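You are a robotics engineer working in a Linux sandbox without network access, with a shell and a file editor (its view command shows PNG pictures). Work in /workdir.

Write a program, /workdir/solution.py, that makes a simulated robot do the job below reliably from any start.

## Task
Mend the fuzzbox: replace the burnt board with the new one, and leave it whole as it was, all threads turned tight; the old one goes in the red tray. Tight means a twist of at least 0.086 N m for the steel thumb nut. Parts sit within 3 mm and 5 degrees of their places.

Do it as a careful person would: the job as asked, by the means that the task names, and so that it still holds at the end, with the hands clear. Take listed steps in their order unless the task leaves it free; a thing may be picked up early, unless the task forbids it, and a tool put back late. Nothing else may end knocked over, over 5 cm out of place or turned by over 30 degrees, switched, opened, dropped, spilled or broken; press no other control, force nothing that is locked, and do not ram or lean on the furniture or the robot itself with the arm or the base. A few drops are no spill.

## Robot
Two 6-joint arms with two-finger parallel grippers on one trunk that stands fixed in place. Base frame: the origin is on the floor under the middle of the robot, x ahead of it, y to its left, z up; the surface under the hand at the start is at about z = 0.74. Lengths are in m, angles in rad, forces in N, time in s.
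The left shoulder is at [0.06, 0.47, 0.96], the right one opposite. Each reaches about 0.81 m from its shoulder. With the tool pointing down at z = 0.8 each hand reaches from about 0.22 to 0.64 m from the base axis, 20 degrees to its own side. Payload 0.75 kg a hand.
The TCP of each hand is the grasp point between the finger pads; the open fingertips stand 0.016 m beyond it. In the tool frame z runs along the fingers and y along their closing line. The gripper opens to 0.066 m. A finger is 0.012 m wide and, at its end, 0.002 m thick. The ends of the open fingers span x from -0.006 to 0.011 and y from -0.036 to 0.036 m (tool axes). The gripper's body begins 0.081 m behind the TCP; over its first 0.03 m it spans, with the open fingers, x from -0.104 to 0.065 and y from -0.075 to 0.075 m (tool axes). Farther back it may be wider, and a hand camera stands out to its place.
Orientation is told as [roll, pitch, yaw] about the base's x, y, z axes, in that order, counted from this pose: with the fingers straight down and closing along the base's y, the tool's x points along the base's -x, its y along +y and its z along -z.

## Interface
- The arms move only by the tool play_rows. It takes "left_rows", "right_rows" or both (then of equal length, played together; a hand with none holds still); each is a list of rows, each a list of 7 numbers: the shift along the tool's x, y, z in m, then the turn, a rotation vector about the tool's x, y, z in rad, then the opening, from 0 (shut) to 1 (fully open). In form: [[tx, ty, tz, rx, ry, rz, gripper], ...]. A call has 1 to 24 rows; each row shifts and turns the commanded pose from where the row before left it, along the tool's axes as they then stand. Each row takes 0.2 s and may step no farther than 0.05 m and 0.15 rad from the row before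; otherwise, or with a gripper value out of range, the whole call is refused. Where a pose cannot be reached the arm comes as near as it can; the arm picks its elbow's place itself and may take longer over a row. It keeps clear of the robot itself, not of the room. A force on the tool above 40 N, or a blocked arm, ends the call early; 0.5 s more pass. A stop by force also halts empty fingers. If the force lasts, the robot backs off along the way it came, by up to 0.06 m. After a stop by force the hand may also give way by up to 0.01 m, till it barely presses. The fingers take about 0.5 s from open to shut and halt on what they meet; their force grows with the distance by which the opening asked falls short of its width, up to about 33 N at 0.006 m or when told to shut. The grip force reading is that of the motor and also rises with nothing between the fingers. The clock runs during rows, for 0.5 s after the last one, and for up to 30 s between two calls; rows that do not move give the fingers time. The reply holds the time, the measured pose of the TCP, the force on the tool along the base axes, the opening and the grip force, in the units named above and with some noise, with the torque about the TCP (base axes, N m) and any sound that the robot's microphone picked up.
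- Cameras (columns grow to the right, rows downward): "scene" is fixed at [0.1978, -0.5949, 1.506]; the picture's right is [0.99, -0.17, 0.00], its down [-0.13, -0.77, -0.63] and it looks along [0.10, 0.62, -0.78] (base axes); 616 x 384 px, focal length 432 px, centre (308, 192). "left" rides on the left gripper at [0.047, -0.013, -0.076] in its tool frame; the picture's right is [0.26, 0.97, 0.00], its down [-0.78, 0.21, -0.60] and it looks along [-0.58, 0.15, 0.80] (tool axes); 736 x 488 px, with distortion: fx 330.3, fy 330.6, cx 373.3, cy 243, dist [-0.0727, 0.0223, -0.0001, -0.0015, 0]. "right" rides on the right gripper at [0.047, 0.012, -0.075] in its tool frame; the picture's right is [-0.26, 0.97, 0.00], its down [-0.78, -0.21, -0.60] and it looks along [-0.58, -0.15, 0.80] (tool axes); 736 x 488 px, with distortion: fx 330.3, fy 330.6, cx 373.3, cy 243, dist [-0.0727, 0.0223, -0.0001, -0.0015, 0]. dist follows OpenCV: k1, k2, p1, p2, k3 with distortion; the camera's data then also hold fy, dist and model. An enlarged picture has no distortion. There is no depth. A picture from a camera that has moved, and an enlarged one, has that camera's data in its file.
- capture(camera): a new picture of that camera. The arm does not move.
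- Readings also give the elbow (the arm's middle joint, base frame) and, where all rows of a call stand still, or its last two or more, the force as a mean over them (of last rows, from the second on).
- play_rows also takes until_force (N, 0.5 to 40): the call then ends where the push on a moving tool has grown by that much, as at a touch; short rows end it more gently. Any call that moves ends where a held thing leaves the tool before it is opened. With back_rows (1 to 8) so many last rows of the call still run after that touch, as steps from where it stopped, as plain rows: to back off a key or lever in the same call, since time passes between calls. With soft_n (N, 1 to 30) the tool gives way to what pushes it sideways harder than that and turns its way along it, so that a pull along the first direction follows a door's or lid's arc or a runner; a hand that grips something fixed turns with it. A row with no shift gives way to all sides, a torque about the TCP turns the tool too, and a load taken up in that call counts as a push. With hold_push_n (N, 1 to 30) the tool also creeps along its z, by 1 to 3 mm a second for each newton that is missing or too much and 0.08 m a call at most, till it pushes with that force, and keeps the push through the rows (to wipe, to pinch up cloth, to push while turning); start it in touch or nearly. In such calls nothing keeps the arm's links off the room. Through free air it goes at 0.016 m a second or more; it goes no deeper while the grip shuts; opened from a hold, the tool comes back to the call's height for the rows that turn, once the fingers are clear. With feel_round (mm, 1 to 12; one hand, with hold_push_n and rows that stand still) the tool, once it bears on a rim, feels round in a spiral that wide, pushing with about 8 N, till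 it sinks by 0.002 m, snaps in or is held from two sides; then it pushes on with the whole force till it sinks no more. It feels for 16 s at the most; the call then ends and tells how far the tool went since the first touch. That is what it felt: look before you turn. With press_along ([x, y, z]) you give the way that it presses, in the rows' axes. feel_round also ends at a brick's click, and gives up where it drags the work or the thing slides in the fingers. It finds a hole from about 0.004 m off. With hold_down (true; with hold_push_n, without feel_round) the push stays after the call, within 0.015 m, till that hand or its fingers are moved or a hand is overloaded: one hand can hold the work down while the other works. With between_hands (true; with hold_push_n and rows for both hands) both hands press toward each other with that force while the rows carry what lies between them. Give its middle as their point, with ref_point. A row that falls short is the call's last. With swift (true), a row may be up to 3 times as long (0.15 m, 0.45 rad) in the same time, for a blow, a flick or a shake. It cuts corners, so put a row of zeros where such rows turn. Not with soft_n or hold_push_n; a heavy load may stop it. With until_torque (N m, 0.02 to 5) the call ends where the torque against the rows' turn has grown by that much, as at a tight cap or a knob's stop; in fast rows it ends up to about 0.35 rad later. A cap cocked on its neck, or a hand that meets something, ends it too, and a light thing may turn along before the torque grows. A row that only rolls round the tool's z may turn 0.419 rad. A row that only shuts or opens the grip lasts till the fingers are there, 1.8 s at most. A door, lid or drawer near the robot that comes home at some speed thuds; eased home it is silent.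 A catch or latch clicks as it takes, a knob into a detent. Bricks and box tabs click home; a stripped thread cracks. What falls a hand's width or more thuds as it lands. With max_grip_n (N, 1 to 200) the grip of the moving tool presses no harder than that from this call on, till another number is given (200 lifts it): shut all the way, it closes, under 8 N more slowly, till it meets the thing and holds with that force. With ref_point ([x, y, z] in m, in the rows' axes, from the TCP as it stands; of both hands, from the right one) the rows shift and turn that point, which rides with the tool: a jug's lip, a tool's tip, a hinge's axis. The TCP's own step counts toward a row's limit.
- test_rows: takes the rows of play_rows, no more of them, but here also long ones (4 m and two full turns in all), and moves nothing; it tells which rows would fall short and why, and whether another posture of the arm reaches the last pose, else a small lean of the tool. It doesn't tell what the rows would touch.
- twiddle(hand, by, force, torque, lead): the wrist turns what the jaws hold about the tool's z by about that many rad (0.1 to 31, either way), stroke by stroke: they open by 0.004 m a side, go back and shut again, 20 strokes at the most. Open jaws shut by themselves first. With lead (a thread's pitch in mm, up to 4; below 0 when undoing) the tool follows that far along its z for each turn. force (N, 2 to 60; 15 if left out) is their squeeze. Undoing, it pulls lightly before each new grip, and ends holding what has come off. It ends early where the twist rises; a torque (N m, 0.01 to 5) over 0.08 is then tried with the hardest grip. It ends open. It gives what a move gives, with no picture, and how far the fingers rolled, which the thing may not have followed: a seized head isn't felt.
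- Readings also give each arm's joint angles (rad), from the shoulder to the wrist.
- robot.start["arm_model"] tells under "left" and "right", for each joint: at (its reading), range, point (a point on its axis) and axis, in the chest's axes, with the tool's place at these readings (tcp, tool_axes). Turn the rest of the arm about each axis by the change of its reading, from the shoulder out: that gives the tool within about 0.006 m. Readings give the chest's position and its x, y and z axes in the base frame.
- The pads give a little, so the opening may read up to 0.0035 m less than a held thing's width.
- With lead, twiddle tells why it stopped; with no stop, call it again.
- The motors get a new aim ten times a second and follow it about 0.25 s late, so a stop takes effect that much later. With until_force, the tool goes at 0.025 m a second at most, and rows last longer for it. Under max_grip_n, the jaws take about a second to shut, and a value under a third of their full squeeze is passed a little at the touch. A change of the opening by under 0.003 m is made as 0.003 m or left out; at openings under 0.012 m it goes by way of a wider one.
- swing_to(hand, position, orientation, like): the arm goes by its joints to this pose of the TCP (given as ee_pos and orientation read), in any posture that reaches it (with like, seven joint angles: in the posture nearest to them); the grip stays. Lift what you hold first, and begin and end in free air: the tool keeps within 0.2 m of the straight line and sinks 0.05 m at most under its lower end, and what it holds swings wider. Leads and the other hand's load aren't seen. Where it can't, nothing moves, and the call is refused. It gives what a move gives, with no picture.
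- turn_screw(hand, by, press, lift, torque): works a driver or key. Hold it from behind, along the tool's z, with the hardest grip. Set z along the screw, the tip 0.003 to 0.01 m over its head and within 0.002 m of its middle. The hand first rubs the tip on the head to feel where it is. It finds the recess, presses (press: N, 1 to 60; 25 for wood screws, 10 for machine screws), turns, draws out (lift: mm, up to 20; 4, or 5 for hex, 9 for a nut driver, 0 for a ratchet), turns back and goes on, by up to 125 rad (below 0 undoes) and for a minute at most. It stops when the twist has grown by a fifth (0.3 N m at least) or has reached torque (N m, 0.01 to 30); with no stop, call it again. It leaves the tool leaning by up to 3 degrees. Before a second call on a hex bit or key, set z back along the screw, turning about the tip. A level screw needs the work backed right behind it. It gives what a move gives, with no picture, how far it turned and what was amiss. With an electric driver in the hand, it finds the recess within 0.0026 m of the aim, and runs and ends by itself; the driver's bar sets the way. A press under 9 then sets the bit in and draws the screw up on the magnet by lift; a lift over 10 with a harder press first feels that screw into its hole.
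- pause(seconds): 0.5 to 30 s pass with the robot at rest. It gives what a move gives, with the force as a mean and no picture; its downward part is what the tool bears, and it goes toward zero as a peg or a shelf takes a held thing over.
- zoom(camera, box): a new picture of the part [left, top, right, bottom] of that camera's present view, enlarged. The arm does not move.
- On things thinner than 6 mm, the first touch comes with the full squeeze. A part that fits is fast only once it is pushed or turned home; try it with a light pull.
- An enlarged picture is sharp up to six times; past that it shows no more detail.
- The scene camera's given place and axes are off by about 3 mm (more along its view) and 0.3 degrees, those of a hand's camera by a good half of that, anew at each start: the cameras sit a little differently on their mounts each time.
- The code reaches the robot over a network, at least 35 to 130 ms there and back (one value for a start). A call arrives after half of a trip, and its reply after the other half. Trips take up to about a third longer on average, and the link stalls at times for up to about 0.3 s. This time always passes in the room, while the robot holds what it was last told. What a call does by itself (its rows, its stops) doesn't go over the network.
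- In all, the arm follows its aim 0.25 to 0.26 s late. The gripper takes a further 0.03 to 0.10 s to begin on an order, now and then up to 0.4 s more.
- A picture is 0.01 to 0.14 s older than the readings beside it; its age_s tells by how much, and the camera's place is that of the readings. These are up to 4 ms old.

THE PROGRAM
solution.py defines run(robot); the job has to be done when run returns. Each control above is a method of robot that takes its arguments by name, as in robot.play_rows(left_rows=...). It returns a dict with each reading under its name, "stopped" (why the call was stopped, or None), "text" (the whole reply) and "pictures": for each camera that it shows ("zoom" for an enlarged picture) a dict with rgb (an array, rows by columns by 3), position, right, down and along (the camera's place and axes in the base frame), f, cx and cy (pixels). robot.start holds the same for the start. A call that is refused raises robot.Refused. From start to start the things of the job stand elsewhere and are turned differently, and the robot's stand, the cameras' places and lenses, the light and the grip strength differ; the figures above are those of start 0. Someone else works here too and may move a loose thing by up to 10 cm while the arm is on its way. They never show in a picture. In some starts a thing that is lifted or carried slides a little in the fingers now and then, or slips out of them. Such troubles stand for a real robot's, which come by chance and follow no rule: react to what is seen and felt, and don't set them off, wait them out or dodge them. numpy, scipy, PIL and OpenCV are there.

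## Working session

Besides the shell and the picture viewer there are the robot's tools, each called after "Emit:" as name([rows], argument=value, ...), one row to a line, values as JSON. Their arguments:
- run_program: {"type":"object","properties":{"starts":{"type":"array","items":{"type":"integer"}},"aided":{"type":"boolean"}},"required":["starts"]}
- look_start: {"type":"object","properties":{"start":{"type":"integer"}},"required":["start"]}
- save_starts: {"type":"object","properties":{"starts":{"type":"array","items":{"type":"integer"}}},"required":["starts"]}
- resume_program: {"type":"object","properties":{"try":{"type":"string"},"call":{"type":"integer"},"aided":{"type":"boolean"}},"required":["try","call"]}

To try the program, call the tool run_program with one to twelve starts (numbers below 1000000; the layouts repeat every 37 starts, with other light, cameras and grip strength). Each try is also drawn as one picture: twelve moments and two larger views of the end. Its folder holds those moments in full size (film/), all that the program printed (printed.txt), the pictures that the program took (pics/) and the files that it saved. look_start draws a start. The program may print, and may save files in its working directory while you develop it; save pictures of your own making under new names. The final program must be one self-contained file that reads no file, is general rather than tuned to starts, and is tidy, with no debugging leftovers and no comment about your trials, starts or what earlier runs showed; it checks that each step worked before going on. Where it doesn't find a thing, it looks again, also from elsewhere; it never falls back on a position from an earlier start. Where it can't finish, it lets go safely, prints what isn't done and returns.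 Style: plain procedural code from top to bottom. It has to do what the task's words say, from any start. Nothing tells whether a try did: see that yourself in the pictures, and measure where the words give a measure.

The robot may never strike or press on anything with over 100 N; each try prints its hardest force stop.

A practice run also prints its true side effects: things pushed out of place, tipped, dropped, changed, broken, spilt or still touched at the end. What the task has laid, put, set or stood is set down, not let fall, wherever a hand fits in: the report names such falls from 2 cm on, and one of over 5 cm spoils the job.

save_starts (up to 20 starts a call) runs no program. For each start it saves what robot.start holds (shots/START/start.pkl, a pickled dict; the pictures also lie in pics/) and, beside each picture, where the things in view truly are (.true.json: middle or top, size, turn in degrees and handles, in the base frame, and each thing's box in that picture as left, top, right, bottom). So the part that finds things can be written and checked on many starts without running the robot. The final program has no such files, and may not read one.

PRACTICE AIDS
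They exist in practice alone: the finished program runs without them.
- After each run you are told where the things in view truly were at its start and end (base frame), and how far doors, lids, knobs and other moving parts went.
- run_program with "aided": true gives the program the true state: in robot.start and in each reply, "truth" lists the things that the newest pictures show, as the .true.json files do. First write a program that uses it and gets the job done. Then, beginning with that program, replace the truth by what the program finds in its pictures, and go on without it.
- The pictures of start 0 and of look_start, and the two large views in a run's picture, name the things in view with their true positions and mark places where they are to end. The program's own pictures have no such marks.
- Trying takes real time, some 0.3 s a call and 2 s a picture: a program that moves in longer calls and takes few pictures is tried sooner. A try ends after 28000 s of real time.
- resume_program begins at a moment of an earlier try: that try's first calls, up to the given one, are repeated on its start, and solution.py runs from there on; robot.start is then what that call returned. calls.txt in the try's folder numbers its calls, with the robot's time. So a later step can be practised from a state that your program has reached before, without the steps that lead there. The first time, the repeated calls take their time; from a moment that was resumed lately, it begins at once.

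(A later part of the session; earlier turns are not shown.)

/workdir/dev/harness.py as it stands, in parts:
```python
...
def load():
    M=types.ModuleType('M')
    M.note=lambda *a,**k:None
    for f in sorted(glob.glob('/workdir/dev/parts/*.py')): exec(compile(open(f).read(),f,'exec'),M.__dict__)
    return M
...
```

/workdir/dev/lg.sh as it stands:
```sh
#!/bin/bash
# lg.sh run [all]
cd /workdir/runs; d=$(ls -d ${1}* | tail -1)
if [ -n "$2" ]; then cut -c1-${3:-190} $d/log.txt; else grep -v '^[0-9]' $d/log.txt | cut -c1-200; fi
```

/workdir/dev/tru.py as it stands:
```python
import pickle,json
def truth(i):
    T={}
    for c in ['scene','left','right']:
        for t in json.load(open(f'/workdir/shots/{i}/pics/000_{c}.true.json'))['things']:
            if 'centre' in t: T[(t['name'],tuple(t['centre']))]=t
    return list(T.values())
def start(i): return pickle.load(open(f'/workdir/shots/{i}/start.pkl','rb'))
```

```bash
cd /workdir; for s in 0 7 19; do echo "#### $s"; dev/lg.sh 030_start$s all 150 | grep -v '^  File\|^    [^ ]\|^     \| pause ' | tail -26; done
```

```text
#### 0
310 527s take_off_nut r [332.4 -42.4 804.7] F [ 0 -2  0] Tz -0.07 w 19.4/33
311 528s take_off_nut r [332.2 -42.6 812.4] F [-1 -1 -5] Tz -0.09 w 19.4/32
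free? 6 7.680380989292357
312 531s lift_off r [333.2 -42.  829. ] F [ 2  4 -3] Tz 0.08 w 19.4/33
313 534s set_down r [ 232.9 -150.5  794.9] F [0 2 3] Tz -0.12 w 19.4/34
  fit 315 check_hold sup 0.82 d [-0.1 -0.4 -0.6 -0.  -0.3  0. ]
316 536s set_down r [ 231.8 -152.5  777. ] F [0 1 2] Tz -0.08 w 19.4/33
317 538s set_down r [ 232.4 -152.3  763.7] F [0 2 2] Tz 0.04 w 19.4/32
318 540s set_down r [ 232.3 -152.6  763.5] F [1 1 3] Tz 0.04 w 19.4/33
down the right nut [   0.9    0.5    6.     0.7   -5.  1678.2]
319 541s let_go r [ 233.2 -154.3  770.8] F [ 2  5 -4] Tz -0.13 w 19.4/34
320 542s let_go r [ 232.9 -154.8  771.2] F [ 1  3 -5] Tz -0.1 w 33.6/0
321 544s withdraw r [ 234.9 -155.6  817.6] F [-1  0 -5] Tz -0.01 w 33.6/0
CHECKPOINT 04 321
322 546s rest r [ 292.5 -385.8  983.6] F [-1  1 -5] Tz -0.12 w 33.6/0
323 547s rest l [303.5  85.9 794. ] F [ 0  0 23] Tz -0.01 w 0.0/26
324 548s rest l [298.   96.7 794.6] F [ 2 -2  8] Tz 0.03 w 0.0/26 left hand out of reach, approached as far as the arm can: row 2 (row 2: the arm woul
325 551s glide l [320.  130.7 821.8] F [-1 -2 -3] Tz 0.04 w 0.0/26 left hand out of reach, approached as far as the arm can: row 10 (row 10: the arm c
===== 4 take_off_cover the cover
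326 554s bare_table l [331.3 202.3 902.9] F [-1 -1 -5] Tz 0.07 w 66.0/0 left hand out of reach, approached as far as the arm can: row 6 (row 6: joint 
329 556s bare_table l [325.8 187.3 923.8] F [-5  6  0] Tz -0.06 w 66.0/0 left hand out of reach, approached as far as the arm can: row 3 (row 3: joint
332 558s bare_table l [326.4 188.8 925.7] F [-5  4 -1] Tz 0.09 w 66.0/0 left hand out of reach, approached as far as the arm can: row 2 (row 2: joint 
spot the cover -inf [0.44  0.404 0.743]
Traceback (most recent call last):
RuntimeError: there is no room on the table for the cover

#### 7
704 1311s let_go r [388.6 -11.9 805.5] F [12 14 -5] Tz -0.01 w 19.9/33
705 1312s let_go r [384.4 -10.5 807.6] F [10 12 -4] Tz -0.1 w 33.9/0
706 1314s withdraw r [379.1 -10.4 849.1] F [ 1  2 -5] Tz -0.13 w 33.9/0
CHECKPOINT 10 706
707 1318s rest r [ 309.2 -367.6  972.8] F [5 4 0] Tz -0.1 w 33.9/0
708 1321s rest l [482.6  70.2 835.3] F [-1 -1 -5] Tz 0.04 w 0.0/24
709 1323s rest l [493.2 128.1 959.2] F [ 8 -5 -3] Tz 0.12 w 0.0/24
710 1329s glide l [336.5 314.7 988.5] F [ 7 -2  1] Tz -0.09 w 0.0/23
711 1331s glide l [314.6 383.5 989.4] F [ 6 -1  2] Tz -0.07 w 0.0/24
===== 10 plug_in the left knob
712 1335s inspect l [419.3  38.9 908.1] F [-9 10  0] Tz 0.1 w 66.1/0
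  see 714 glimpse fuzzbox sup 0.85 at [419.4  28.  783.2] d [-1.8  0.3  0.2 -0.2 -0.2 -0.9]
715 1339s inspect l [297.3 218.5 865.7] F [ 0 -2  3] Tz 0.01 w 66.1/0
  see 717 glimpse left knob sup 0.70 at [296.1 223.9 740.1] d [-0.5  0.   0.1  0.  -0.  -0. ]
  see 717 glimpse left knob sup 0.70 at [296.1 223.9 740.1] d [-0.5  0.   0.1  0.  -0.  -0. ]
718 1343s reach_for l [325.3 205.8 835.2] F [1 0 3] Tz -0.03 w 66.1/0
  see 720 glimpse left knob sup 0.57 at [296.2 224.2 740.1] d [ 0.1  0.2  0.  -0.  -0.  -0. ]
  see 720 glimpse left knob sup 0.57 at [296.2 224.2 740.1] d [ 0.1  0.2  0.  -0.  -0.  -0. ]
721 1347s reach_for l [323.3 202.6 825.3] F [ 0 -1  3] Tz 0.03 w 32.9/0
722 1350s reach_for l [323.4 201.4 810.4] F [-2  2  2] Tz 0.1 w 32.9/0
723 1354s reach_for l [325.  199.1 801.5] F [1 0 4] Tz 0.06 w 32.9/0
724 1357s reach_for l [325.2 198.6 795.1] F [1 0 3] Tz -0.03 w 32.9/0
725 1358s take_hold l [324.9 199.2 794.8] F [ 2 -1  2] Tz -0.03 w 0.0/26
Traceback (most recent call last):
RuntimeError: the fingers missed the left knob

#### 19
153 246s withdraw r [ 256.6 -130.6  808.6] F [-1 -2 -6] Tz -0.06 w 32.4/0
CHECKPOINT 02 153
154 250s rest r [ 292.2 -369.7  971.1] F [-1  2 -5] Tz -0.1 w 32.4/0
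155 252s rest l [398.2 -51.5 851.7] F [ 0  0 -5] Tz 0.1 w 0.0/24
156 255s rest l [350.3 -25.1 985.8] F [  3 -10  -4] Tz -0.13 w 0.0/24
157 261s glide l [ 354.   219.4 1017.1] F [ 6 -4  1] Tz 0.03 w 0.0/24
158 263s glide l [271.9 389.4 966.2] F [ 6 -2  2] Tz -0.06 w 0.0/24
===== 2 take_off_nut the left nut
159 265s bare_table r [ 333.8 -427.2  998.6] F [-8  0 -3] Tz 0.12 w 66.0/0
162 269s bare_table r [ 287.2 -115.8  999.9] F [-7 -9 -3] Tz 0.06 w 66.0/0
165 274s bare_table r [ 389.5 -292.8  998.6] F [9 6 1] Tz -0.12 w 66.0/0
spot the left nut 0.013009647481845778 [ 0.452 -0.256  0.74 ]
168 278s inspect r [361.9 -70.8 852.5] F [-4 -6  1] Tz 0.13 w 66.0/0
  see 170 glimpse fuzzbox sup 0.84 at [395.  -67.3 783. ] d [-0.2  0.6  0.2 -0.1 -0.1 -0.5]
171 283s rest r [ 293.8 -368.   973.6] F [7 2 1] Tz -0.12 w 66.0/0
172 288s glide l [ 333.8  137.4 1081.7] F [-6  4 -1] Tz -0.1 w 0.0/24
173 294s glide l [398.6  19.7 953.9] F [-4  7  2] Tz 0.01 w 0.0/24
174 294s glide l [396.4  15.6 941.8] F [-4  7  2] Tz 0.02 w 0.0/24
175 298s hold_box l [396.8   4.4 891.7] F [-5  7  3] Tz 0.07 w 0.0/24
176 301s hold_box l [399.1   3.2 870.9] F [-5  6  3] Tz 0.05 w 0.0/24
177 304s hold_box l [399.6   1.1 862.6] F [-4  7  3] Tz 0.08 w 0.0/24
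178 309s hold_box l [403.6   0.1 878.8] F [0 0 2] Tz 0.02 w 0.0/24
179 312s hold_box l [401.1   1.5 854.4] F [-4  7  3] Tz 0.02 w 0.0/24
Traceback (most recent call last):
RuntimeError: the holding hand met something on its way down
```

```bash
cd /workdir; for s in 12 26; do echo "#### $s"; dev/lg.sh 030_start$s all 170 | grep -v '^  File\|^    [^ ]\|^     \| pause ' | sed -n '/===== 3/,$p' | tail -n +8 | head -50; done
```

```text
#### 12
254 436s rest l [294.5 381.1 973. ] F [ 5 -3  1] Tz 0.13 w 65.5/0
255 441s glide r [462.1  34.9 889. ] F [-5 -6  2] Tz 0.03 w 0.0/24
256 442s hold_box r [463.1  34.2 838.4] F [-6 -7  5] Tz 0.02 w 0.0/24
257 444s hold_box r [463.6  35.5 819.1] F [-6 -7  4] Tz 0.01 w 0.0/25
258 445s hold_box r [464.1  35.4 809.4] F [-4 -7  4] Tz -0.01 w 0.0/24
259 446s hold_box r [464.8  37.4 805. ] F [-4 -6  6] Tz 0.0 w 0.0/24
260 450s hold_box r [465.   37.3 804. ] F [ 1  2 29] Tz -0.04 w 0.0/24
261 454s reach_for l [432.5  70.3 843.1] F [0 3 9] Tz -0.16 w 65.5/0
  see 263 glimpse fuzzbox sup 0.90 at [450.1 116.7 783.3] d [ 1.   0.  -0.   0.1 -0.1  0. ]
264 456s reach_for l [427.1  70.8 824.2] F [1 2 4] Tz -0.15 w 34.4/0
265 457s reach_for l [423.4  66.2 813.8] F [1 0 3] Tz -0.08 w 34.4/0
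266 458s reach_for l [423.4  64.8 807.7] F [-4  6  6] Tz -0.02 w 34.8/1
267 459s reach_for l [424.4  64.2 802.8] F [0 0 7] Tz -0.13 w 34.8/0
268 460s wind_back l [423.1  63.5 802.3] F [-5  4  7] Tz -0.01 w 30.0/2
269 461s wind_back l [432.9  76.4 800.3] F [0 2 1] Tz -0.1 w 30.0/0 stopped in row 3 (right hand): the force on the tool passed its limit at 61 N (the readings are from a
270 463s wind_back l [434.9  71.1 801.6] F [-6 11 -1] Tz -0.04 w 29.6/0
271 464s wind_back l [434.8  70.6 801.8] F [1 4 0] Tz 0.15 w 20.7/31
272 465s take_off_nut l [431.7  68.3 801.7] F [-10  15   0] Tz -0.26 w 20.7/31 left hand out of reach, approached as far as the arm can: row 1 (row 1: the arm would meet 
273 466s wind_back l [430.7  64.9 802.9] F [-6 12  1] Tz -0.18 w 30.3/0
274 467s wind_back l [430.7  64.8 803. ] F [-4  8  0] Tz -0.19 w 30.3/0 left hand out of reach, approached as far as the arm can: row 1 (row 1: the arm would meet the oth
275 468s wind_back l [430.6  64.7 803. ] F [-4  8 -1] Tz -0.18 w 30.3/0 left hand out of reach, approached as far as the arm can: row 1 (row 1: the arm would meet the oth
276 469s wind_back l [430.5  64.6 803. ] F [-2  5  1] Tz -0.15 w 20.7/31
277 470s take_off_nut l [430.6  64.6 803. ] F [-2  6 -1] Tz -0.13 w 20.7/31 left hand out of reach, approached as far as the arm can: row 1 (row 1: the arm would meet the
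278 470s wind_back l [430.5  64.4 803.1] F [-3  5  0] Tz -0.08 w 30.3/0
279 472s wind_back l [445.   85.7 803. ] F [ 1 -1  2] Tz 0.21 w 31.4/2 left hand out of reach, approached as far as the arm can: row 7 (row 7: the arm would meet the othe
280 476s wind_back l [445.5  85.5 802.3] F [14 -2 -2] Tz 0.25 w 31.1/1
281 477s wind_back l [442.9  84.9 801.8] F [18 -8  1] Tz 1.21 w 15.9/31
Traceback (most recent call last):
RuntimeError: the fingers missed the nut

#### 26
247 438s rest l [298.4 375.1 975.5] F [ 5 -3  1] Tz 0.06 w 66.0/0
248 443s glide r [471.7   9.4 882.2] F [-6 -8  3] Tz 0.03 w 0.0/25
249 445s hold_box r [470.8  11.5 832.9] F [-6 -7  4] Tz 0.05 w 0.0/24
250 446s hold_box r [470.7  12.3 813. ] F [-6 -7  4] Tz 0.04 w 0.0/25
251 447s hold_box r [469.7  12.9 804.3] F [-6 -5  6] Tz 0.03 w 0.0/25
252 449s hold_box r [470.9  13.4 800.7] F [-6 -5  7] Tz 0.03 w 0.0/24
253 452s hold_box r [470.7  13.5 800.1] F [ 3  5 28] Tz -0.06 w 0.0/24
254 456s reach_for l [460.7  31.6 858.2] F [ 7 -2 17] Tz -0.22 w 65.8/0
  see 256 glimpse fuzzbox sup 0.88 at [482.6  81.6 783. ] d [ 0.8  0.3 -0.1  0.  -0.   0.1]
257 459s reach_for l [447.9  35.7 819.8] F [-4  7  2] Tz -0.19 w 34.9/0
258 460s reach_for l [447.8  31.5 811.1] F [2 2 3] Tz -0.13 w 34.4/0
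259 461s reach_for l [448.9  30.2 810.6] F [ 13 -10   2] Tz -0.14 w 34.4/0
260 462s reach_for l [450.9  28.4 810. ] F [-10  16  10] Tz -0.08 w 34.3/0
261 463s wind_back l [449.7  26.8 807.9] F [-10  16   8] Tz -0.04 w 29.9/0
262 464s wind_back l [459.1  35.7 801. ] F [ 8 -9  1] Tz -0.05 w 30.4/0 stopped in row 4 (right hand): the force on the tool passed its limit at 52 N (the readings are fr
263 466s wind_back l [455.4  33.5 803.1] F [ 8 -2 -5] Tz 0.13 w 30.4/1
264 467s wind_back l [455.5  33.7 803.2] F [ 20 -13   0] Tz 0.17 w 20.6/33
265 470s take_off_nut l [428.   15.5 805.4] F [ 4 -5 -1] Tz -0.8 w 20.6/33 left hand out of reach, approached as far as the arm can: row 10 (row 10: joint 6 at its end (1
266 471s wind_back l [430.5  19.2 806.5] F [-16  18  -2] Tz -0.66 w 30.7/0
267 474s wind_back l [451.5  14.6 816.9] F [ 6 -5  1] Tz -0.06 w 30.6/0 stopped in row 15 (right hand): the arm was blocked (hand on the other arm); the commanded pose is
268 477s wind_back l [440.8  17.2 808.6] F [ 0 -3  1] Tz 0.55 w 30.6/0
269 478s wind_back l [441.1  17.5 808.5] F [-1 -1  0] Tz 0.58 w 0.0/26
Traceback (most recent call last):
RuntimeError: the fingers missed the nut
```

```bash
cd /workdir; for s in 0 19 8 7; do echo "#### $s"; grep -n 'STOP\|out of reach' runs/030_start$s/log.txt | cut -c1-420 | head -5; done; dev/lg.sh 030_start19 all 110 | grep 'hold_box\|unplug' | head -42; grep -h '^stop\|^tight\|^pulled\|^down\|^calib' runs/030*/log.txt
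```

```text
#### 0
269:263 444s hold_box l [303.6  85.2 793.8] F [ 0 -1 22] Tz 0.15 w 0.0/25 left hand out of reach, approached as far as the arm can: row 7 (row 7: the arm would meet the robot's body; short by 0.006 m and 0.017 rad)
333:324 548s rest l [298.   96.7 794.6] F [ 2 -2  8] Tz 0.03 w 0.0/26 left hand out of reach, approached as far as the arm can: row 2 (row 2: the arm would meet the robot's body; short by 0.01 m and 0.0 rad)
334:325 551s glide l [320.  130.7 821.8] F [-1 -2 -3] Tz 0.04 w 0.0/26 left hand out of reach, approached as far as the arm can: row 10 (row 10: the arm can't take that pose from this posture; short by 0.006 m and 0.017 rad)
336:326 554s bare_table l [331.3 202.3 902.9] F [-1 -1 -5] Tz 0.07 w 66.0/0 left hand out of reach, approached as far as the arm can: row 6 (row 6: joint 4 at its end (1 is at the shoulder); short by 0.031 m and 0.105 rad)
338:329 556s bare_table l [325.8 187.3 923.8] F [-5  6  0] Tz -0.06 w 66.0/0 left hand out of reach, approached as far as the arm can: row 3 (row 3: joint 4 at its end (1 is at the shoulder); short by 0.018 m and 0.122 rad)
#### 19
149:145 231s set_down r [ 257.1 -126.6  827.8] F [0 1 0] Tz 0.01 w 18.3/31 stopped in row 14 (right hand): the force on the tool passed its limit at 41 N (the readings are from after the stop) (hand on the other arm); the commanded pose is now the measured one STOP
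152:148 236s set_down r [ 261.6 -122.7  813.7] F [-3 -5  2] Tz -0.02 w 18.3/31 stopped in row 12 (right hand): the force on the tool passed its limit at 40 N (the readings are from after the stop) (hand on the other arm); the commanded pose is now the measured one STOP
154:150 243s set_down r [ 258.6 -130.5  774.6] F [-3 -3  2] Tz -0.02 w 18.3/31 stopped in row 16 (right hand): the force on the tool passed its limit at 40 N (the readings are from after the stop) (hand on the other arm); the commanded pose is now the measured one STOP
#### 8
386:375 630s unplug r [389.8  41.7 780.1] F [-1 -1  1] Tz 0.05 w 14.7/33 heard: pop stopped in row 1 (left hand): the force on the tool passed its limit at 40 N (the readings are from after the stop); the commanded pose is now the measured one STOP
391:379 640s glide l [352.6 161.  958.4] F [ 0  0 -6] Tz -0.02 w 0.0/0 left hand out of reach, approached as far as the arm can: row 12 (row 12: the arm can't take that pose from this posture; short by 0.006 m and 0.035 rad)
408:393 659s rest l [354.8 163.4 962.2] F [ 3 -2 -5] Tz -0.06 w 0.0/0 left hand out of reach, approached as far as the arm can: row 2 (row 2: the arm can't take that pose from this posture; short by 0.025 m and 0.105 rad)
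411:395 663s inspect l [355.5 166.4 961.1] F [ 0  1 -3] Tz -0.01 w 66.0/0 left hand out of reach, approached as far as the arm can: row 2 (row 2: the arm can't take that pose from this posture; short by 0.008 m and 0.07 rad)
579:540 930s put_on_nut l until_torque=0.08 [398.7  97.1 801. ] F [ 1 -2  2] Tz -0.18 w 19.2/33 stopped in row 15 (left hand): the torque grew by the amount asked; the commanded pose is now the measured one STOP
#### 7
601:554 1007s put_on_nut l until_torque=0.08 [444.5  81.7 802.5] F [-3  3  1] Tz -0.28 w 19.2/33 stopped in row 19 (left hand): the torque grew by the amount asked; the commanded pose is now the measured one STOP
607:559 1015s put_on_nut l until_torque=0.17 [448.2  77.2 810.2] F [-4  4  0] Tz -0.11 w 19.2/33 stopped in row 8 (left hand): the torque grew by the amount asked; the commanded pose is now the measured one STOP
616:566 1031s glide r [ 407.  -121.8 1008.9] F [ 5  5 -2] Tz -0.02 w 0.0/25 right hand out of reach, approached as far as the arm can: row 12 (row 12: the arm can't take that pose from this posture; short by 0.008 m and 0.035 rad)
618:567 1033s inspect r [ 403.4 -120.6 1005.9] F [-5 -4  0] Tz 0.01 w 66.1/0 right hand out of reach, approached as far as the arm can: row 2 (row 2: the arm can't take that pose from this posture; short by 0.019 m and 0.087 rad)
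777:698 1306s put_on_nut r until_torque=0.08 [389.2 -12.5 811.1] F [-7 -7  0] Tz -0.21 w 19.6/34 stopped in row 9 (right hand): the torque grew by the amount asked; the commanded pose is now the measured one STOP
80 126s hold_box l [385.   15.2 825.9] F [-4  6  5] Tz -0.01 w 0.0/24
81 127s hold_box l [385.3  13.3 807.3] F [-6  6  5] Tz 0.0 w 0.0/24
82 128s hold_box l [386.7  12.8 800.2] F [-4  5  5] Tz -0.05 w 0.0/24
83 129s hold_box l [387.9  12.8 799.1] F [-2  5  7] Tz -0.12 w 0.0/24
84 132s hold_box l [386.9  12.4 798.6] F [ 2 -3 26] Tz 0.02 w 0.0/24
93 144s unplug r [417.6 -31.4 802.4] F [-1 -1 -7] Tz 0.06 w 18.3/31
94 145s unplug r [417.5 -31.4 802.4] F [-10 -11 -11] Tz 0.02 w 18.3/32 heard: pop
124 203s hold_box l [382.  -38.5 828.4] F [-3  8  5] Tz -0.05 w 0.0/24
125 204s hold_box l [381.3 -41.  809.3] F [-4  8  5] Tz 0.05 w 0.0/24
126 205s hold_box l [383.1 -40.6 800.3] F [-3  8  6] Tz -0.06 w 0.0/24
127 206s hold_box l [384.7 -42.7 797.4] F [-4 10  8] Tz -0.04 w 0.0/24
128 209s hold_box l [384.6 -43.  796.9] F [ 0  1 30] Tz 0.22 w 0.0/24
137 221s unplug r [425.7 -79.  800.4] F [ 1  2 -7] Tz 0.0 w 18.3/31
138 222s unplug r [425.7 -79.  800.4] F [ 7  7 -8] Tz 0.01 w 18.3/32
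139 222s unplug r [425.7 -78.9 800.4] F [10 10 -8] Tz -0.01 w 18.3/31
140 223s unplug r [425.6 -78.9 800.5] F [ -2  -3 -15] Tz -0.07 w 18.3/31
141 224s unplug r [425.6 -78.9 800.5] F [ -1  -2 -15] Tz 0.0 w 18.3/31
142 225s unplug r [425.5 -78.9 800.5] F [  3   2 -16] Tz 0.02 w 18.3/31
143 225s unplug r [426.2 -78.1 807.2] F [ 5  4 -8] Tz 0.03 w 18.3/31 heard: pop
175 298s hold_box l [396.8   4.4 891.7] F [-5  7  3] Tz 0.07 w 0.0/24
176 301s hold_box l [399.1   3.2 870.9] F [-5  6  3] Tz 0.05 w 0.0/24
177 304s hold_box l [399.6   1.1 862.6] F [-4  7  3] Tz 0.08 w 0.0/24
178 309s hold_box l [403.6   0.1 878.8] F [0 0 2] Tz 0.02 w 0.0/24
179 312s hold_box l [401.1   1.5 854.4] F [-4  7  3] Tz 0.02 w 0.0/24
    hold_box(job, arm.other, nut)
  File "/workdir/dev/parts/60_hand.py", line 47, in hold_box
calib left 7 1.09 [ -0.    8.7  -5.8 -24.1 -28.9 -25.7   0.   -0.    1.6  -0.3   0.8   0.4  -1.2   2.   -0.1] [0.3255 0.0202 0.783 ]
calib right 7 1.16 [ -2.   -6.9  -0.6  17.3 -13.5  74.8   7.5   0.7  -1.9   0.7  -0.5   0.6  -1.    2.1   0.1] [0.3255 0.0202 0.783 ]
pulled the left knob 16
down the left knob [  0.1   2.    2.5   5.6  -0.  436.4]
pulled the right knob 12
down the right knob [  1.1  -1.3  -0.3  -4.9  -2.5 227.6]
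down the left nut [  -0.5   -1.1   -1.2   -2.8    2.4 2024.4]
down the right nut [   0.9    0.5    6.     0.7   -5.  1678.2]
calib left 7 1.25 [ -0.    1.9  -2.7   3.  -19.5 -23.6   0.   -0.    1.7   0.8  -1.7   0.3  -0.8   0.4   0.2] [0.4493 0.1167 0.783 ]
calib right 7 1.07 [  9.    7.4  -1.2 -87.7   9.7  43.   -2.2   8.8  -1.2  -0.8   0.4   0.6  -0.1   1.3  -0. ] [0.4493 0.1164 0.783 ]
pulled the left knob 16
down the left knob [ -1.1  -0.8   0.2   2.3   3.2 247.9]
pulled the right knob 12
down the right knob [  0.6   0.4   1.1  -1.9  -3.1 455.4]
down the left nut [   1.4   -0.1   -0.4   -8.    -2.4 1337.4]
calib right 6 1.59 [ -0.   -3.    4.8 -62.9 -28.9 -52.1   0.    0.    1.8   2.1  -1.5  -1.3  -0.2   1.3   0.2] [ 0.3948 -0.068   0.783 ]
calib left 7 0.83 [ 18.6   2.1  -1.1 -22.    4.4 -46.5  18.7  -7.    1.    1.5   0.1  -0.8  -1.    0.3  -0. ] [ 0.3946 -0.0677  0.783 ]
pulled the left knob 8
down the left knob [ -0.6   1.9  -0.5   2.   -1.4 -78.3]
pulled the right knob 18
down the right knob [ 11.6  17.3  19.5  59.8 -52.6 321.7]
calib left 7 0.9 [ -0.    2.2   1.  -23.4  -6.1  36.4  -0.   -0.    0.6  -0.6  -0.7   0.    0.2   0.2   0.1] [0.482  0.0814 0.783 ]
calib right 7 1.87 [  3.4  -2.    0.2  -3.9  13.9 -47.2   6.3   2.5  -0.8  -0.5  -0.8   0.3  -2.2  -0.3   0.1] [0.4819 0.0813 0.783 ]
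pulled the left knob 8
down the left knob [   2.    -1.9    0.3   -2.3   -4.9 -111.6]
pulled the right knob 6
down the right knob [ -0.4  -0.3   0.2   2.1   0.5 321.8]
down the left nut [   0.1    0.9   -0.5    0.1    0.7 2277.2]
calib left 7 1.57 [ -0.    1.8   1.5  26.   39.9 -23.2  -0.   -0.    0.4  -1.2   1.2   0.4  -2.9   0.9  -0.1] [0.4206 0.0272 0.783 ]
calib right 7 2.05 [  23.2   11.3   -0.2 -140.3   -7.3   19.5  -21.8    6.8    1.9   -0.6   -0.9    0.1   -1.1    0.1    0.1] [0.4208 0.027  0.783 ]
pulled the left knob 18
down the left knob [  0.6  -0.1  -0.2   1.7  -1.2 -99.3]
pulled the right knob 16
down the right knob [   0.4    1.2   -0.5    4.7   -1.6 -555.1]
down the left nut [   1.3   -1.6   -0.4   -6.6   -1.7 1495.2]
down the right nut [   1.2    1.5   -1.3    0.2   -9.9 1373.9]
down the cover [ 1.2 -1.3 -1.5  0.5 -5.  -1. ]
pulled the burnt board 8
down the burnt board [ 0.6  1.3 -1.6  4.2 -2.4  1.2]
stop 6 38.21366560034878
tight -0.19075345862593826
stop 7 41.01323263794713
tight 0.024669829523973702
calib left 7 0.97 [ -0.   -5.5   3.6   9.1  21.8 153.4  -0.    0.    0.4  -0.3   1.3  -1.1   1.7   0.   -0.2] [0.4043 0.0407 0.783 ]
calib right 7 1.51 [ -1.5   2.8   0.5 -19.6 -11.2  -7.  -10.8   1.1   0.1  -2.    1.6   0.6   2.3   0.8  -0.2] [0.4044 0.0407 0.783 ]
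pulled the left knob 16
down the left knob [  1.5   0.   -0.7   0.3  -1.8 359.5]
pulled the right knob 12
down the right knob [  1.6  -1.8   2.2  -4.5  -7.8 185. ]
down the left nut [   0.5   -0.1   -1.4   -2.7   -3.7 2118.2]
down the right nut [   1.2    1.2    0.1    0.8  -10.9 1473. ]
down the cover [ 1.2 -0.5 -0.  -3.9 -4.1  5. ]
pulled the burnt board 12
down the burnt board [ 0.6  1.9  0.4  5.2 -2.  -1.4]
stop 6 37.88908371819547
tight -0.07021778555113842
stop 7 38.46172838939931
tight 0.060244965828737514
```

```bash
cd /workdir; for s in 8 7; do dev/lg.sh 030_start$s | sed -n '/===== 6/,$p' | grep -v '^CHECK\|^  File\|^    [^ ]\|^     \|glimpse'; done;  sed -n '316,320p' runs/030_start0/calls.txt | cut -c1-300
```

```text
===== 6 plug_in the new board
  fit 412 check_hold sup 0.91 d [-1.2  0.1  0.2 -0.  -0.5 -0.2]
aim the new board [-0.5  0.3 10.3  3.1  0.7  0.7]
   over seat 5.8 [-0.3 -0.6  5.8 -3.2 -2.1  1.6] [0. 0. 0.]
   over seat 1.1 [-0.1 -1.1  1.1 -2.3 -0.2  1.8] [0. 0. 0.]
   push 10 0.9
   push 13 0.9
   push 16 0.8
   push 19 0.7
   push 22 -0.1
===== 7 put_on_cover the cover
  fit 445 check_hold sup 0.87 d [-0.6  0.1 -0.4 -0.  -0.   0.1]
aim the cover [ 0.2 -0.5 20.2 -3.2 -3.2 -0.9]
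   over seat 11.1 [-1.  -0.  11.2  1.9  5.5  1.1] [0. 0. 0.]
   over seat 0.5 [ 0.3 -0.7  0.5 -2.   0.   3.3] [0. 0. 0.]
===== 8 put_on_nut the left nut
  fit 484 check_hold sup 0.75 d [-0.7 -0.  -0.4 -0.  -0.2  0. ]
  fit 484 sight_seat sup 0.71 d [-0.7 -0.  -0.  -0.   0.   0. ]
aim the left nut [-0.2  0.2 15.9  2.3  1.  -3. ]
   over seat 12.1 [-0.7  0.3 12.1  5.1  4.3 -3. ] [0. 0. 0.]
   over seat 5.0 [ 0.  -0.7  5.  -4.3  2.4  1.3] [0. 0. 0.]
stop 6 37.88908371819547
tight -0.07021778555113842
===== 9 put_on_nut the right nut
  see 561 scan fuzzbox sup 0.29 at [ 553.8 -100.4  783.5] d [ 149.4 -141.8    0.5   -2.    -4.9  179.3]
  see 564 scan fuzzbox sup 0.22 at [547.4 -67.8 780.7] d [ 143.  -109.2   -2.3   -0.7   -1.   -29.3]
  see 567 scan fuzzbox sup 0.13 at [550.9 -33.  783.8] d [146.6 -74.5   0.8   0.2  -0.9 -80.1]
  see 570 scan fuzzbox sup 0.88 at [404.9  43.  783.4] d [80.6 81.6  0.4  0.1  0.  -0.2]
  fit 595 check_hold sup 0.79 d [ 0.2 -0.3 -0.4 -0.  -0.2 -0. ]
  fit 595 sight_seat sup 0.68 d [-0.4  0.   0.  -0.   0.  -0. ]
aim the right nut [ 0.3  1.  16.7  2.4 -2.5  0.6]
   over seat 12.9 [ 0.2  0.6 12.9  3.3 -2.4 -0.1] [0. 0. 0.]
   over seat 8.4 [ 0.1  0.3  8.4  3.   0.2 -1.1] [0. 0. 0.]
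  fit 605 check_hold sup 0.86 d [1.4 0.2 1.4 0.  0.7 0. ]
  fit 605 sight_seat sup 0.67 d [-0.4 -0.   0.  -0.   0.  -0. ]
aim the right nut [-0.4  0.4 18.   2.2 -2.4 -1.6]
   over seat 9.4 [-0.4  0.1  9.4  3.3 -3.3  1.7] [-0.4  0.4  0. ]
   over seat 6.8 [-0.5 -0.5  6.8 -2.9 -0.4  4.1] [-0.4  0.4  0. ]
stop 7 38.46172838939931
tight 0.060244965828737514
===== 10 plug_in the left knob
  fit 700 check_hold sup 0.31 d [-0.5  0.1  0.   0.  -0.   0. ]
  fit 700 sight_seat sup 0.62 d [-0.   0.4  0.  -0.  -0.   0. ]
aim the left knob [ 0.5  0.5 15.4  0.2 -0.3  1.7]
   over seat 12.3 [ 0.1  0.9 12.3  0.5 -0.   1.8] [0. 0. 0.]
   over seat 12.3 [ 0.8  0.2 12.3 -5.5 -5.2  2. ] [0. 0. 0.]
  fit 710 check_hold sup 0.31 d [ 0.   0.1  0.   0.  -0.   0. ]
  fit 710 sight_seat sup 0.59 d [-0.2  0.3 -0.  -0.  -0.   0. ]
aim the left knob [-0.6 -0.1 16.4  1.2  2.2 -2.2]
   over seat 10.7 [ 0.6 -0.6 10.7 -2.9 -5.1 -0.1] [-0.4  0.4  0. ]
   over seat 4.8 [ 0.6 -1.1  4.8 -6.5 -7.   0. ] [-0.4  0.4  0. ]
   push 10 1.1
   push 13 0.7
   push 16 0.5
   push 19 0.4
   push 22 0.3
   push 25 0.2
   push 28 0.1
   push 31 -0.7
===== 11 plug_in the right knob
  fit 746 check_hold sup 0.34 d [-0.3  0.1 -0.1  0.   0.1 -0. ]
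  fit 746 sight_seat sup 0.59 d [-0.3  0.2 -0.  -0.  -0.  -0. ]
aim the right knob [ 0.2 -0.5 10.6  7.5  4.8 -3. ]
   over seat 9.7 [-0.4 -0.5  9.7  4.8  4.9 -2.9] [0. 0. 0.]
   over seat 9.7 [-0.2 -0.7  9.7  3.5  4.4 -2.9] [0. 0. 0.]
   push 10 -0.2
   push 13 -0.2
   push 16 -0.5
   push 19 -0.5
   push 22 -1.0
===== 6 plug_in the new board
  fit 415 check_hold sup 0.94 d [-0.4  0.3  0.6 -0.  -0.8 -0.2]
aim the new board [-0.9  0.3  8.6  2.8  3.4  0.1]
   over seat 4.8 [-0.6 -0.8  4.8 -2.7  3.1 -1.7] [0. 0. 0.]
   over seat 1.3 [-0.7 -0.6  1.3 -3.6  1.2  1.8] [0. 0. 0.]
   push 10 1.0
   push 13 0.8
   push 16 0.5
   push 19 0.2
   push 22 0.2
   push 25 -0.5
===== 7 put_on_cover the cover
  fit 449 check_hold sup 0.84 d [ 0.6  0.3  0.2 -0.   0.2  0. ]
aim the cover [-0.8  1.6 17.5  7.5  4.5 -0.6]
   over seat 13.5 [-0.7  0.7 13.6  4.5  2.3  0.7] [0. 0. 0.]
   over seat 0.0 [-0.  -0.9  0.   1.5 -0.6  0.3] [0. 0. 0.]
===== 8 put_on_nut the left nut
  fit 488 check_hold sup 0.82 d [ 0.3  0.1 -0.3  0.  -0.3  0. ]
  fit 488 sight_seat sup 0.52 d [-0.5  0.8 -0.   0.  -0.   0. ]
aim the left nut [ 0.3  0.5 13.4 -1.3 -2.1  1.7]
   over seat 12.5 [ 0.9  0.4 12.5 -1.8 -4.4  1.9] [0. 0. 0.]
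   over seat 12.4 [ 1.2  0.  12.4 -2.9 -5.4  1.9] [0. 0. 0.]
  fit 498 check_hold sup 0.84 d [ 0.1 -0.  -0.1  0.  -0.1  0. ]
  fit 498 sight_seat sup 0.62 d [-0.7  0.9 -0.   0.  -0.   0. ]
aim the left nut [ 0.1  0.3 15.6 -1.4  2.8  0.1]
   over seat 9.4 [ 0.2 -0.2  9.4 -4.6  2.4  0.5] [-0.4  0.4  0. ]
   over seat 5.3 [-0.2 -0.6  5.3 -3.4  3.8  0.4] [-0.4  0.4  0. ]
stop 6 38.21366560034878
tight -0.19075345862593826
===== 9 put_on_nut the right nut
  fit 595 check_hold sup 0.65 d [-0.  -0.3 -0.3 -0.  -0.2 -0. ]
  fit 595 sight_seat sup 0.47 d [ 0.  -0.3  0.  -0.   0.   0. ]
aim the right nut [ 0.9  0.1 16.2 -1.2 -0.6 -1.2]
   over seat 13.6 [-0.1  0.2 13.6  5.7 -2.8  3.3] [0. 0. 0.]
   over seat 12.5 [ 0.   0.6 12.5  9.3 -5.5  4.8] [0. 0. 0.]
  fit 605 check_hold sup 0.73 d [-0.1 -0.   0.1 -0.   0.2 -0. ]
  fit 605 sight_seat sup 0.44 d [-0.8  0.4 -0.  -0.  -0.  -0. ]
aim the right nut [ 0.8 -0.4 17.3  2.9 -1.8 -4.4]
   over seat 12.3 [ 1.5  0.9 12.4 11.  -6.5  0.6] [-0.4  0.4  0. ]
   over seat 12.3 [  1.5   1.2  12.3   8.3 -10.8   2.6] [-0.4  0.4  0. ]
  fit 615 check_hold sup 0.70 d [-0.  -0.   0.  -0.   0.1 -0. ]
  fit 615 sight_seat sup 0.52 d [-0.3 -0.3 -0.   0.   0.  -0. ]
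aim the right nut [ 0.2 -0.1 16.9 -1.3  2.8 -4.4]
   over seat 12.3 [-0.1  0.3 12.3  0.8 -0.7  2.9] [ 0.1 -0.8  0. ]
   over seat 12.3 [ 0.6  1.1 12.3  3.1 -4.7  3.4] [ 0.1 -0.8  0. ]
  fit 625 check_hold sup 0.64 d [ 0.   0.  -0.1  0.  -0.  -0. ]
  fit 625 sight_seat sup 0.56 d [-0.5  0.4 -0.  -0.  -0.  -0. ]
aim the right nut [-0.2 -0.8 14.3 -0.3  1.4  2.2]
   over seat 12.7 [ 0.1 -0.6 12.7 -0.1  1.2  1.7] [0.6 0.8 0. ]
   over seat 12.4 [ 0.9  0.5 12.4  7.3 -4.   1. ] [0.6 0.8 0. ]
  fit 635 check_hold sup 0.77 d [-0.  -0.   0.2 -0.   0.3 -0. ]
  fit 635 sight_seat sup 0.52 d [-0.7  0.3 -0.   0.   0.  -0. ]
aim the right nut [-1.  -0.  16.3 -0.3  0.   0.8]
   over seat 9.9 [ 0.6  0.5  9.9  6.8 -2.6 -0.1] [-1.2 -0.2  0. ]
   over seat 5.3 [ 0.3  0.5  5.3  4.9 -1.   0.7] [-1.2 -0.2  0. ]
stop 7 41.01323263794713
tight 0.024669829523973702
===== 10 plug_in the left knob
Traceback (most recent call last):
RuntimeError: the fingers missed the left knob

316 536.5 s play_rows
317 537.7 s play_rows
318 539.5 s play_rows
319 540.7 s play_rows
320 541.7 s play_rows
```

```bash
cd /workdir; for s in 7 8; do grep -B3 -A10 'until_torque=0.08.*STOP' runs/030_start$s/log.txt | sed 's/stopped in row.*//' | cut -c1-120; done; grep -B4 -A8 'unplug.*STOP' runs/030_start8/log.txt | cut -c1-90; grep 'hold_box l' runs/030_start8/log.txt | sed -n '6,10p'
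```

```text
551 986s put_on_nut l [445.   81.7 803.1] F [ 3 -4  4] Tz 0.09 w 19.2/33
552 996s put_on_nut l until_torque=0.08 [445.2  81.4 802.7] F [-2  2  2] Tz 0.12 w 19.2/33
553 1001s put_on_nut l until_torque=0.08 [444.9  81.2 802.4] F [ 8 -9  4] Tz 0.11 w 19.2/33
554 1007s put_on_nut l until_torque=0.08 [444.5  81.7 802.5] F [-3  3  1] Tz -0.28 w 19.2/33 
stop 6 38.21366560034878
555 1007s wind_back l [444.5  81.6 802.5] F [-3  3  0] Tz -0.06 w 30.4/0
556 1009s wind_back l [445.   81.  802.7] F [ 3 -2  0] Tz -0.06 w 30.4/0
557 1010s wind_back l [448.1  78.8 808.4] F [ 0  0 -4] Tz -0.05 w 30.4/0
558 1011s wind_back l [448.3  78.5 809.6] F [-3  2 -1] Tz -0.04 w 20.3/33
559 1015s put_on_nut l until_torque=0.17 [448.2  77.2 810.2] F [-4  4  0] Tz -0.11 w 19.2/33 
tight -0.19075345862593826
560 1016s let_go l [448.   77.3 810.3] F [ 7 -7 -2] Tz -0.04 w 19.2/33
561 1017s let_go l [449.4  76.1 815.6] F [ 4 -5 -3] Tz -0.02 w 33.3/0
562 1019s withdraw l [451.7  74.4 862.7] F [ 0  0 -5] Tz -0.03 w 33.3/0
--
695 1290s wind_back r [392.5 -10.4 811.7] F [2 1 0] Tz 0.06 w 19.9/33
696 1291s put_on_nut r [392.6 -10.4 811.5] F [3 5 5] Tz -0.01 w 19.9/32
697 1301s put_on_nut r until_torque=0.08 [390.5 -13.9 811.1] F [1 1 9] Tz 0.29 w 19.2/33
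698 1306s put_on_nut r until_torque=0.08 [389.2 -12.5 811.1] F [-7 -7  0] Tz -0.21 w 19.6/34 
stop 7 41.01323263794713
699 1306s wind_back r [389.9 -11.8 810.5] F [ 5  7 -1] Tz -0.1 w 30.4/0
700 1307s wind_back r [389.4 -12.6 810.1] F [-1  0  0] Tz 0.08 w 30.4/0
701 1308s wind_back r [389.5 -11.7 805.6] F [10 12 -2] Tz -0.04 w 30.4/0
702 1309s wind_back r [389.3 -11.6 805.7] F [ 9 11 -1] Tz -0.03 w 20.3/33
703 1310s put_on_nut r until_torque=0.17 [389.1 -11.7 805.7] F [-4 -5  0] Tz -0.12 w 20.3/33 
tight 0.024669829523973702
704 1311s let_go r [388.6 -11.9 805.5] F [12 14 -5] Tz -0.01 w 19.9/33
705 1312s let_go r [384.4 -10.5 807.6] F [10 12 -4] Tz -0.1 w 33.9/0
706 1314s withdraw r [379.1 -10.4 849.1] F [ 1  2 -5] Tz -0.13 w 33.9/0
537 912s put_on_nut l [398.8  96.1 801.5] F [ 5 -5  6] Tz 0.1 w 19.2/33
538 918s put_on_nut l until_torque=0.08 [397.6  96.9 801.4] F [ 5 -6  5] Tz 0.07 w 19.2/33
539 925s put_on_nut l until_torque=0.08 [398.5  97.5 800.9] F [ 5 -4  4] Tz 0.12 w 19.2/33
540 930s put_on_nut l until_torque=0.08 [398.7  97.1 801. ] F [ 1 -2  2] Tz -0.18 w 19.2/33 
stop 6 37.88908371819547
541 930s wind_back l [398.5  96.5 801.1] F [ 1 -1  0] Tz -0.12 w 30.3/0
542 932s wind_back l [398.7  97.3 801.1] F [-2  2  0] Tz -0.11 w 30.3/0
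543 933s wind_back l [400.6  96.  801.1] F [ 4 -3  1] Tz -0.02 w 30.3/0
544 934s wind_back l [400.3  95.6 801. ] F [ 4 -4  1] Tz 0.01 w 20.4/33
545 936s put_on_nut l until_torque=0.17 [400.3  95.5 801. ] F [ 1 -1  0] Tz -0.17 w 20.4/33 
tight -0.07021778555113842
546 936s let_go l [400.2  95.6 801.1] F [ 8 -8  0] Tz 0.1 w 20.4/33
547 937s let_go l [400.   97.  800.5] F [ 6 -7 -2] Tz 0.09 w 34.2/0
548 939s withdraw l [398.  101.6 834.6] F [ 0  0 -5] Tz 0.08 w 34.2/0
--
664 1170s wind_back r [392.1 -11.3 807.1] F [11 14 -3] Tz 0.04 w 30.3/0
665 1171s wind_back r [392.6 -12.5 807.4] F [3 2 0] Tz 0.08 w 19.2/34
666 1172s put_on_nut r [392.6 -12.5 807.3] F [4 4 4] Tz 0.03 w 19.2/33
667 1173s put_on_nut r until_torque=0.08 [392.1 -13.  807.1] F [-5 -8  0] Tz -0.23 w 19.5/33 
stop 7 38.46172838939931
668 1174s wind_back r [391.3 -13.5 807.4] F [-4 -7  0] Tz -0.01 w 30.3/0
669 1176s wind_back r [393. -12. 808.] F [2 0 0] Tz 0.12 w 30.3/0
670 1178s wind_back r [392.  -15.4 803.5] F [-3 -3  3] Tz -0.14 w 30.3/0
671 1179s wind_back r [391.1 -15.1 803. ] F [-5 -8  3] Tz -0.15 w 20.7/33
672 1180s put_on_nut r until_torque=0.17 [391.  -15.1 802.9] F [6 7 2] Tz -0.05 w 20.7/33 
tight 0.060244965828737514
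673 1181s let_go r [391.  -15.1 802.9] F [6 8 1] Tz -0.13 w 20.7/33
674 1182s let_go r [390.5 -16.  803.1] F [-5 -7  1] Tz -0.02 w 34.8/0
675 1184s withdraw r [389.5 -20.1 833. ] F [ 0 -1 -4] Tz -0.08 w 34.8/0
371 626s take_hold r [389.4  41.5 777.8] F [-3 -6  5] Tz 0.09 w 14.7/33
372 627s unplug r [389.4  41.4 777.8] F [ 1  1 -6] Tz 0.0 w 14.7/33
373 628s unplug r [389.4  41.3 777.9] F [ -8 -10 -10] Tz -0.04 w 14.7/32
374 629s unplug r [389.4  41.3 778. ] F [ -7 -10 -11] Tz 0.13 w 14.7/33
375 630s unplug r [389.8  41.7 780.1] F [-1 -1  1] Tz 0.05 w 14.7/33 heard: pop stopped in
pulled the burnt board 12
376 632s lift_off r [390.1  43.8 807.3] F [ 5  7 -5] Tz 0.09 w 14.7/34
377 635s rest l [360.1  66.7 834. ] F [-1  2 -5] Tz 0.0 w 0.0/0
378 637s rest l [319.4  95.5 948.3] F [ 2 -6 -6] Tz -0.01 w 0.0/0
379 640s glide l [352.6 161.  958.4] F [ 0  0 -6] Tz -0.02 w 0.0/0 left hand out of reach,
380 642s take_out_board r [393.7  42.6 862.4] F [ 0 -2 -5] Tz 0.04 w 14.7/33
381 646s put_in_tray r [ 502.8 -265.3  880. ] F [ 9  4 -3] Tz 0.08 w 14.7/33
382 646s look r pause seconds=0.5 [ 502.5 -265.5  879.9] F [10  4 -1] Tz 0.07 w 14.7/33
359 610s hold_box l [348.6  84.4 824.1] F [0 1 5] Tz 0.0 w 0.0/26
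360 611s hold_box l [348.6  82.5 805.9] F [-2  5  6] Tz -0.02 w 0.0/25
361 612s hold_box l [347.9  83.5 797.4] F [-2  5  5] Tz 0.01 w 0.0/25
362 613s hold_box l [349.3  81.  795.9] F [-5  9 10] Tz -0.01 w 0.0/26
363 615s hold_box l [349.3  81.  795.5] F [ 1 -1 27] Tz 0.02 w 0.0/26
```

```bash
cd /workdir; cat > /tmp/v2.py <<'E'
import sys;sys.path.insert(0,'/workdir/dev')
from harness import *
for s in(8,7,0):
  for f in sorted(glob.glob('runs/030_start%d/ck*'%s)):
    n,j=pickle.load(open(f,'rb'));print(f[9:],*[(a.sag*1e3).round(0) for a in j.arms])
print(j.arms[0].points,j.arms[0].axes)
import tru;print(tru.start(0)['arm_model']['left']['range'])
E
python3 /tmp/v2.py; cat dev/lay.py | head -30
```

```text
start8/ck_00.pkl [ -2. -13. -14.   3.   3.   2.] [  2. -13.  -5.  -1.  -1.   5.]
start8/ck_01.pkl [  4. -18.  -9.   0.   6.   6.] [  4. -20.  -6.  -2.  -9.   3.]
start8/ck_02.pkl [  2. -20. -18.   1.   2.   2.] [  2. -22.  -6.   6.  -3.  -3.]
start8/ck_03.pkl [  3. -16. -14.   5.   9.  -2.] [  4. -25.  -2.  14.  -2.  -9.]
start8/ck_04.pkl [ -2. -16. -13.  -9.  -2.  10.] [  6. -25.  -0.  -2.  -3.  17.]
start8/ck_05.pkl [ -3. -19. -13.   2.   7.  -7.] [  4. -20.  -0.  -1.   1.  10.]
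start8/ck_06.pkl [ -3. -18. -10.  -7.  -1.   1.] [  1.  -4.  -8. -28.   9.  16.]
start8/ck_07.pkl [ -1. -15.  21.  -7. -13.   2.] [  9.   8. -15. -26.  11.  17.]
start8/ck_08.pkl [  0. -16.  19.  -9. -13.   2.] [  6.   6. -14. -13.  11.   9.]
start8/ck_09.pkl [  4. -14.  17.  -9.  -8.  -5.] [ 1. -2. -5. -4.  8. -2.]
start8/ck_10.pkl [ -5.   1.  -5. -19.  -3.   6.] [ 1. -4. 10. -7. -2. -2.]
start8/ck_11.pkl [  4.   5.   3.   4. -18.  -1.] [  7.   5.   0. -12.   3.  13.]
start8/ck_12.pkl [  5.  14.   0.   4. -10.  -7.] [  7.   5.   0. -12.   3.  13.]
start7/ck_00.pkl [  1. -19.  -6.  -0.  -2.  -2.] [  2. -10.  -9.  -1.   1.   2.]
start7/ck_01.pkl [  0. -19.  -4.  -4.  -6.   4.] [  1. -18.  -9.  -7.   4.   4.]
start7/ck_02.pkl [  1. -19.  -6.  10.  -6.  -5.] [  1. -21.  -4.  -5.  -2.  12.]
start7/ck_03.pkl [  0. -20.  -3.  -2.  -1.   8.] [  3. -17.  -6.   5.  -9.  -4.]
start7/ck_04.pkl [  2. -21.  -2.  13.   2.  -8.] [  4. -24.   0.  -6.  -4.  10.]
start7/ck_05.pkl [  2. -34.   4.  -6.  -5.   9.] [  4. -15.  -1.  -3.  -3.  10.]
start7/ck_06.pkl [  5. -25.  -2.  14.   2.  -6.] [  5. -27.  -1. -12.  -4.  13.]
start7/ck_07.pkl [  0. -29.  -6.  -2.   4.   9.] [  6. -19.  -4.  -6.   2.  11.]
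start7/ck_08.pkl [  2. -28. -15.  -1.   6.   9.] [  4. -20.  -4.  -5.  -3.  10.]
start7/ck_09.pkl [  3. -25.  -8.  -2.   1.  -1.] [  5. -19.  -4.   6. -11.  -1.]
start7/ck_10.pkl [ -1.  -4.  -8. -13.   2.  10.] [ 12. -33.  28.  -4. -15.  -0.]
start0/ck_00.pkl [  1. -13. -13.  -3.   5.   0.] [  0. -10.  -8.   2.   1.   2.]
start0/ck_01.pkl [ -0. -22.  -6.   0.   7.  -1.] [ -0. -16.  -9.  -5.  -8.   6.]
start0/ck_02.pkl [  4.  -0. -12.   4. -13.  -1.] [ -0. -16.  -8.   5.  -8.  -4.]
start0/ck_03.pkl [  4.   1. -14.   5. -11.  -0.] [ -0. -17.  -7.   8.  -8.  -5.]
start0/ck_04.pkl [  3.   3. -16.  -9.  -8.  11.] [ -2. -16.  -5.   4.  -2.  -1.]
[[0.06   0.47   0.9118]
 [0.06   0.47   0.9599]
 [0.1505 0.3543 1.2281]
 [0.2736 0.1969 1.2374]
 [0.3351 0.1182 1.242 ]
 [0.3337 0.1197 1.1373]] [[ 0.      0.     -1.    ]
 [ 0.7877  0.616   0.    ]
 [ 0.7877  0.616   0.    ]
 [-0.6154  0.7869 -0.0462]
 [ 0.7878  0.616  -0.0016]
 [ 0.0135 -0.0146  0.9998]]
[[-3.05433, 3.05433], [-1.81514, 1.22173], [0.0, 0.0], [0.03491, 3.10669], [-3.05433, 3.05433], [-1.8326, 2.19911], [-3.05433, 3.05433]]
import sys;sys.path.insert(0,'/workdir/dev')
import harness,cv2,numpy as np,mont
from tru import *
M=harness.load();globals().update({k:v for k,v in M.__dict__.items() if k[:2]!='__'})
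G=np.stack(np.meshgrid(np.arange(.85,.05,-.005),np.arange(.7,-.7,-.005),[.74],indexing='ij'),-1)[:,:,0]
ims=[]
for i in range(36):
    s=start(i);im=np.zeros(G.shape,np.float32)
    for c in('scene','left','right'):
        p=s['pictures'][c];v=make_view(p,camera_pose(p))
        if c!='scene':
            a=M.SimpleNamespace(name=c);P=read_pose(a,s)
            for so in FINGER:
                for sd in(1,-1): blank_out(v,carry(P,(so+.033*Y)*[1,sd,1]))
        u=project(v,G);f=sample(v['free'],u)>0;im[f]=sample(v['rgb'],u)[f]
    im=im[:,:,::-1].astype(np.uint8).copy();px=lambda P:np.c_[(.7-P[:,1])/.005,(.85-P[:,0])/.005].round().astype(np.int32)
    for t in truth(i):
        if 'size' in t and t['size'][0]>.1 and 'yaw' in t:
            cv2.polylines(im,[cv2.convexHull(px(carry(level(t['centre'],np.radians(t['yaw'])),prism(oblong(*t['size'][:2]),0))))],True,(0,255,0),1)
    for y in(.47,-.47): cv2.circle(im,tuple(int(k) for k in px(np.array([[.06,y]]))[0]),112,(255,255,0),1)
    cv2.putText(im,str(i),(2,14),0,.5,(255,255,255),2);ims.append(im)
mont.mont(ims,6)
```

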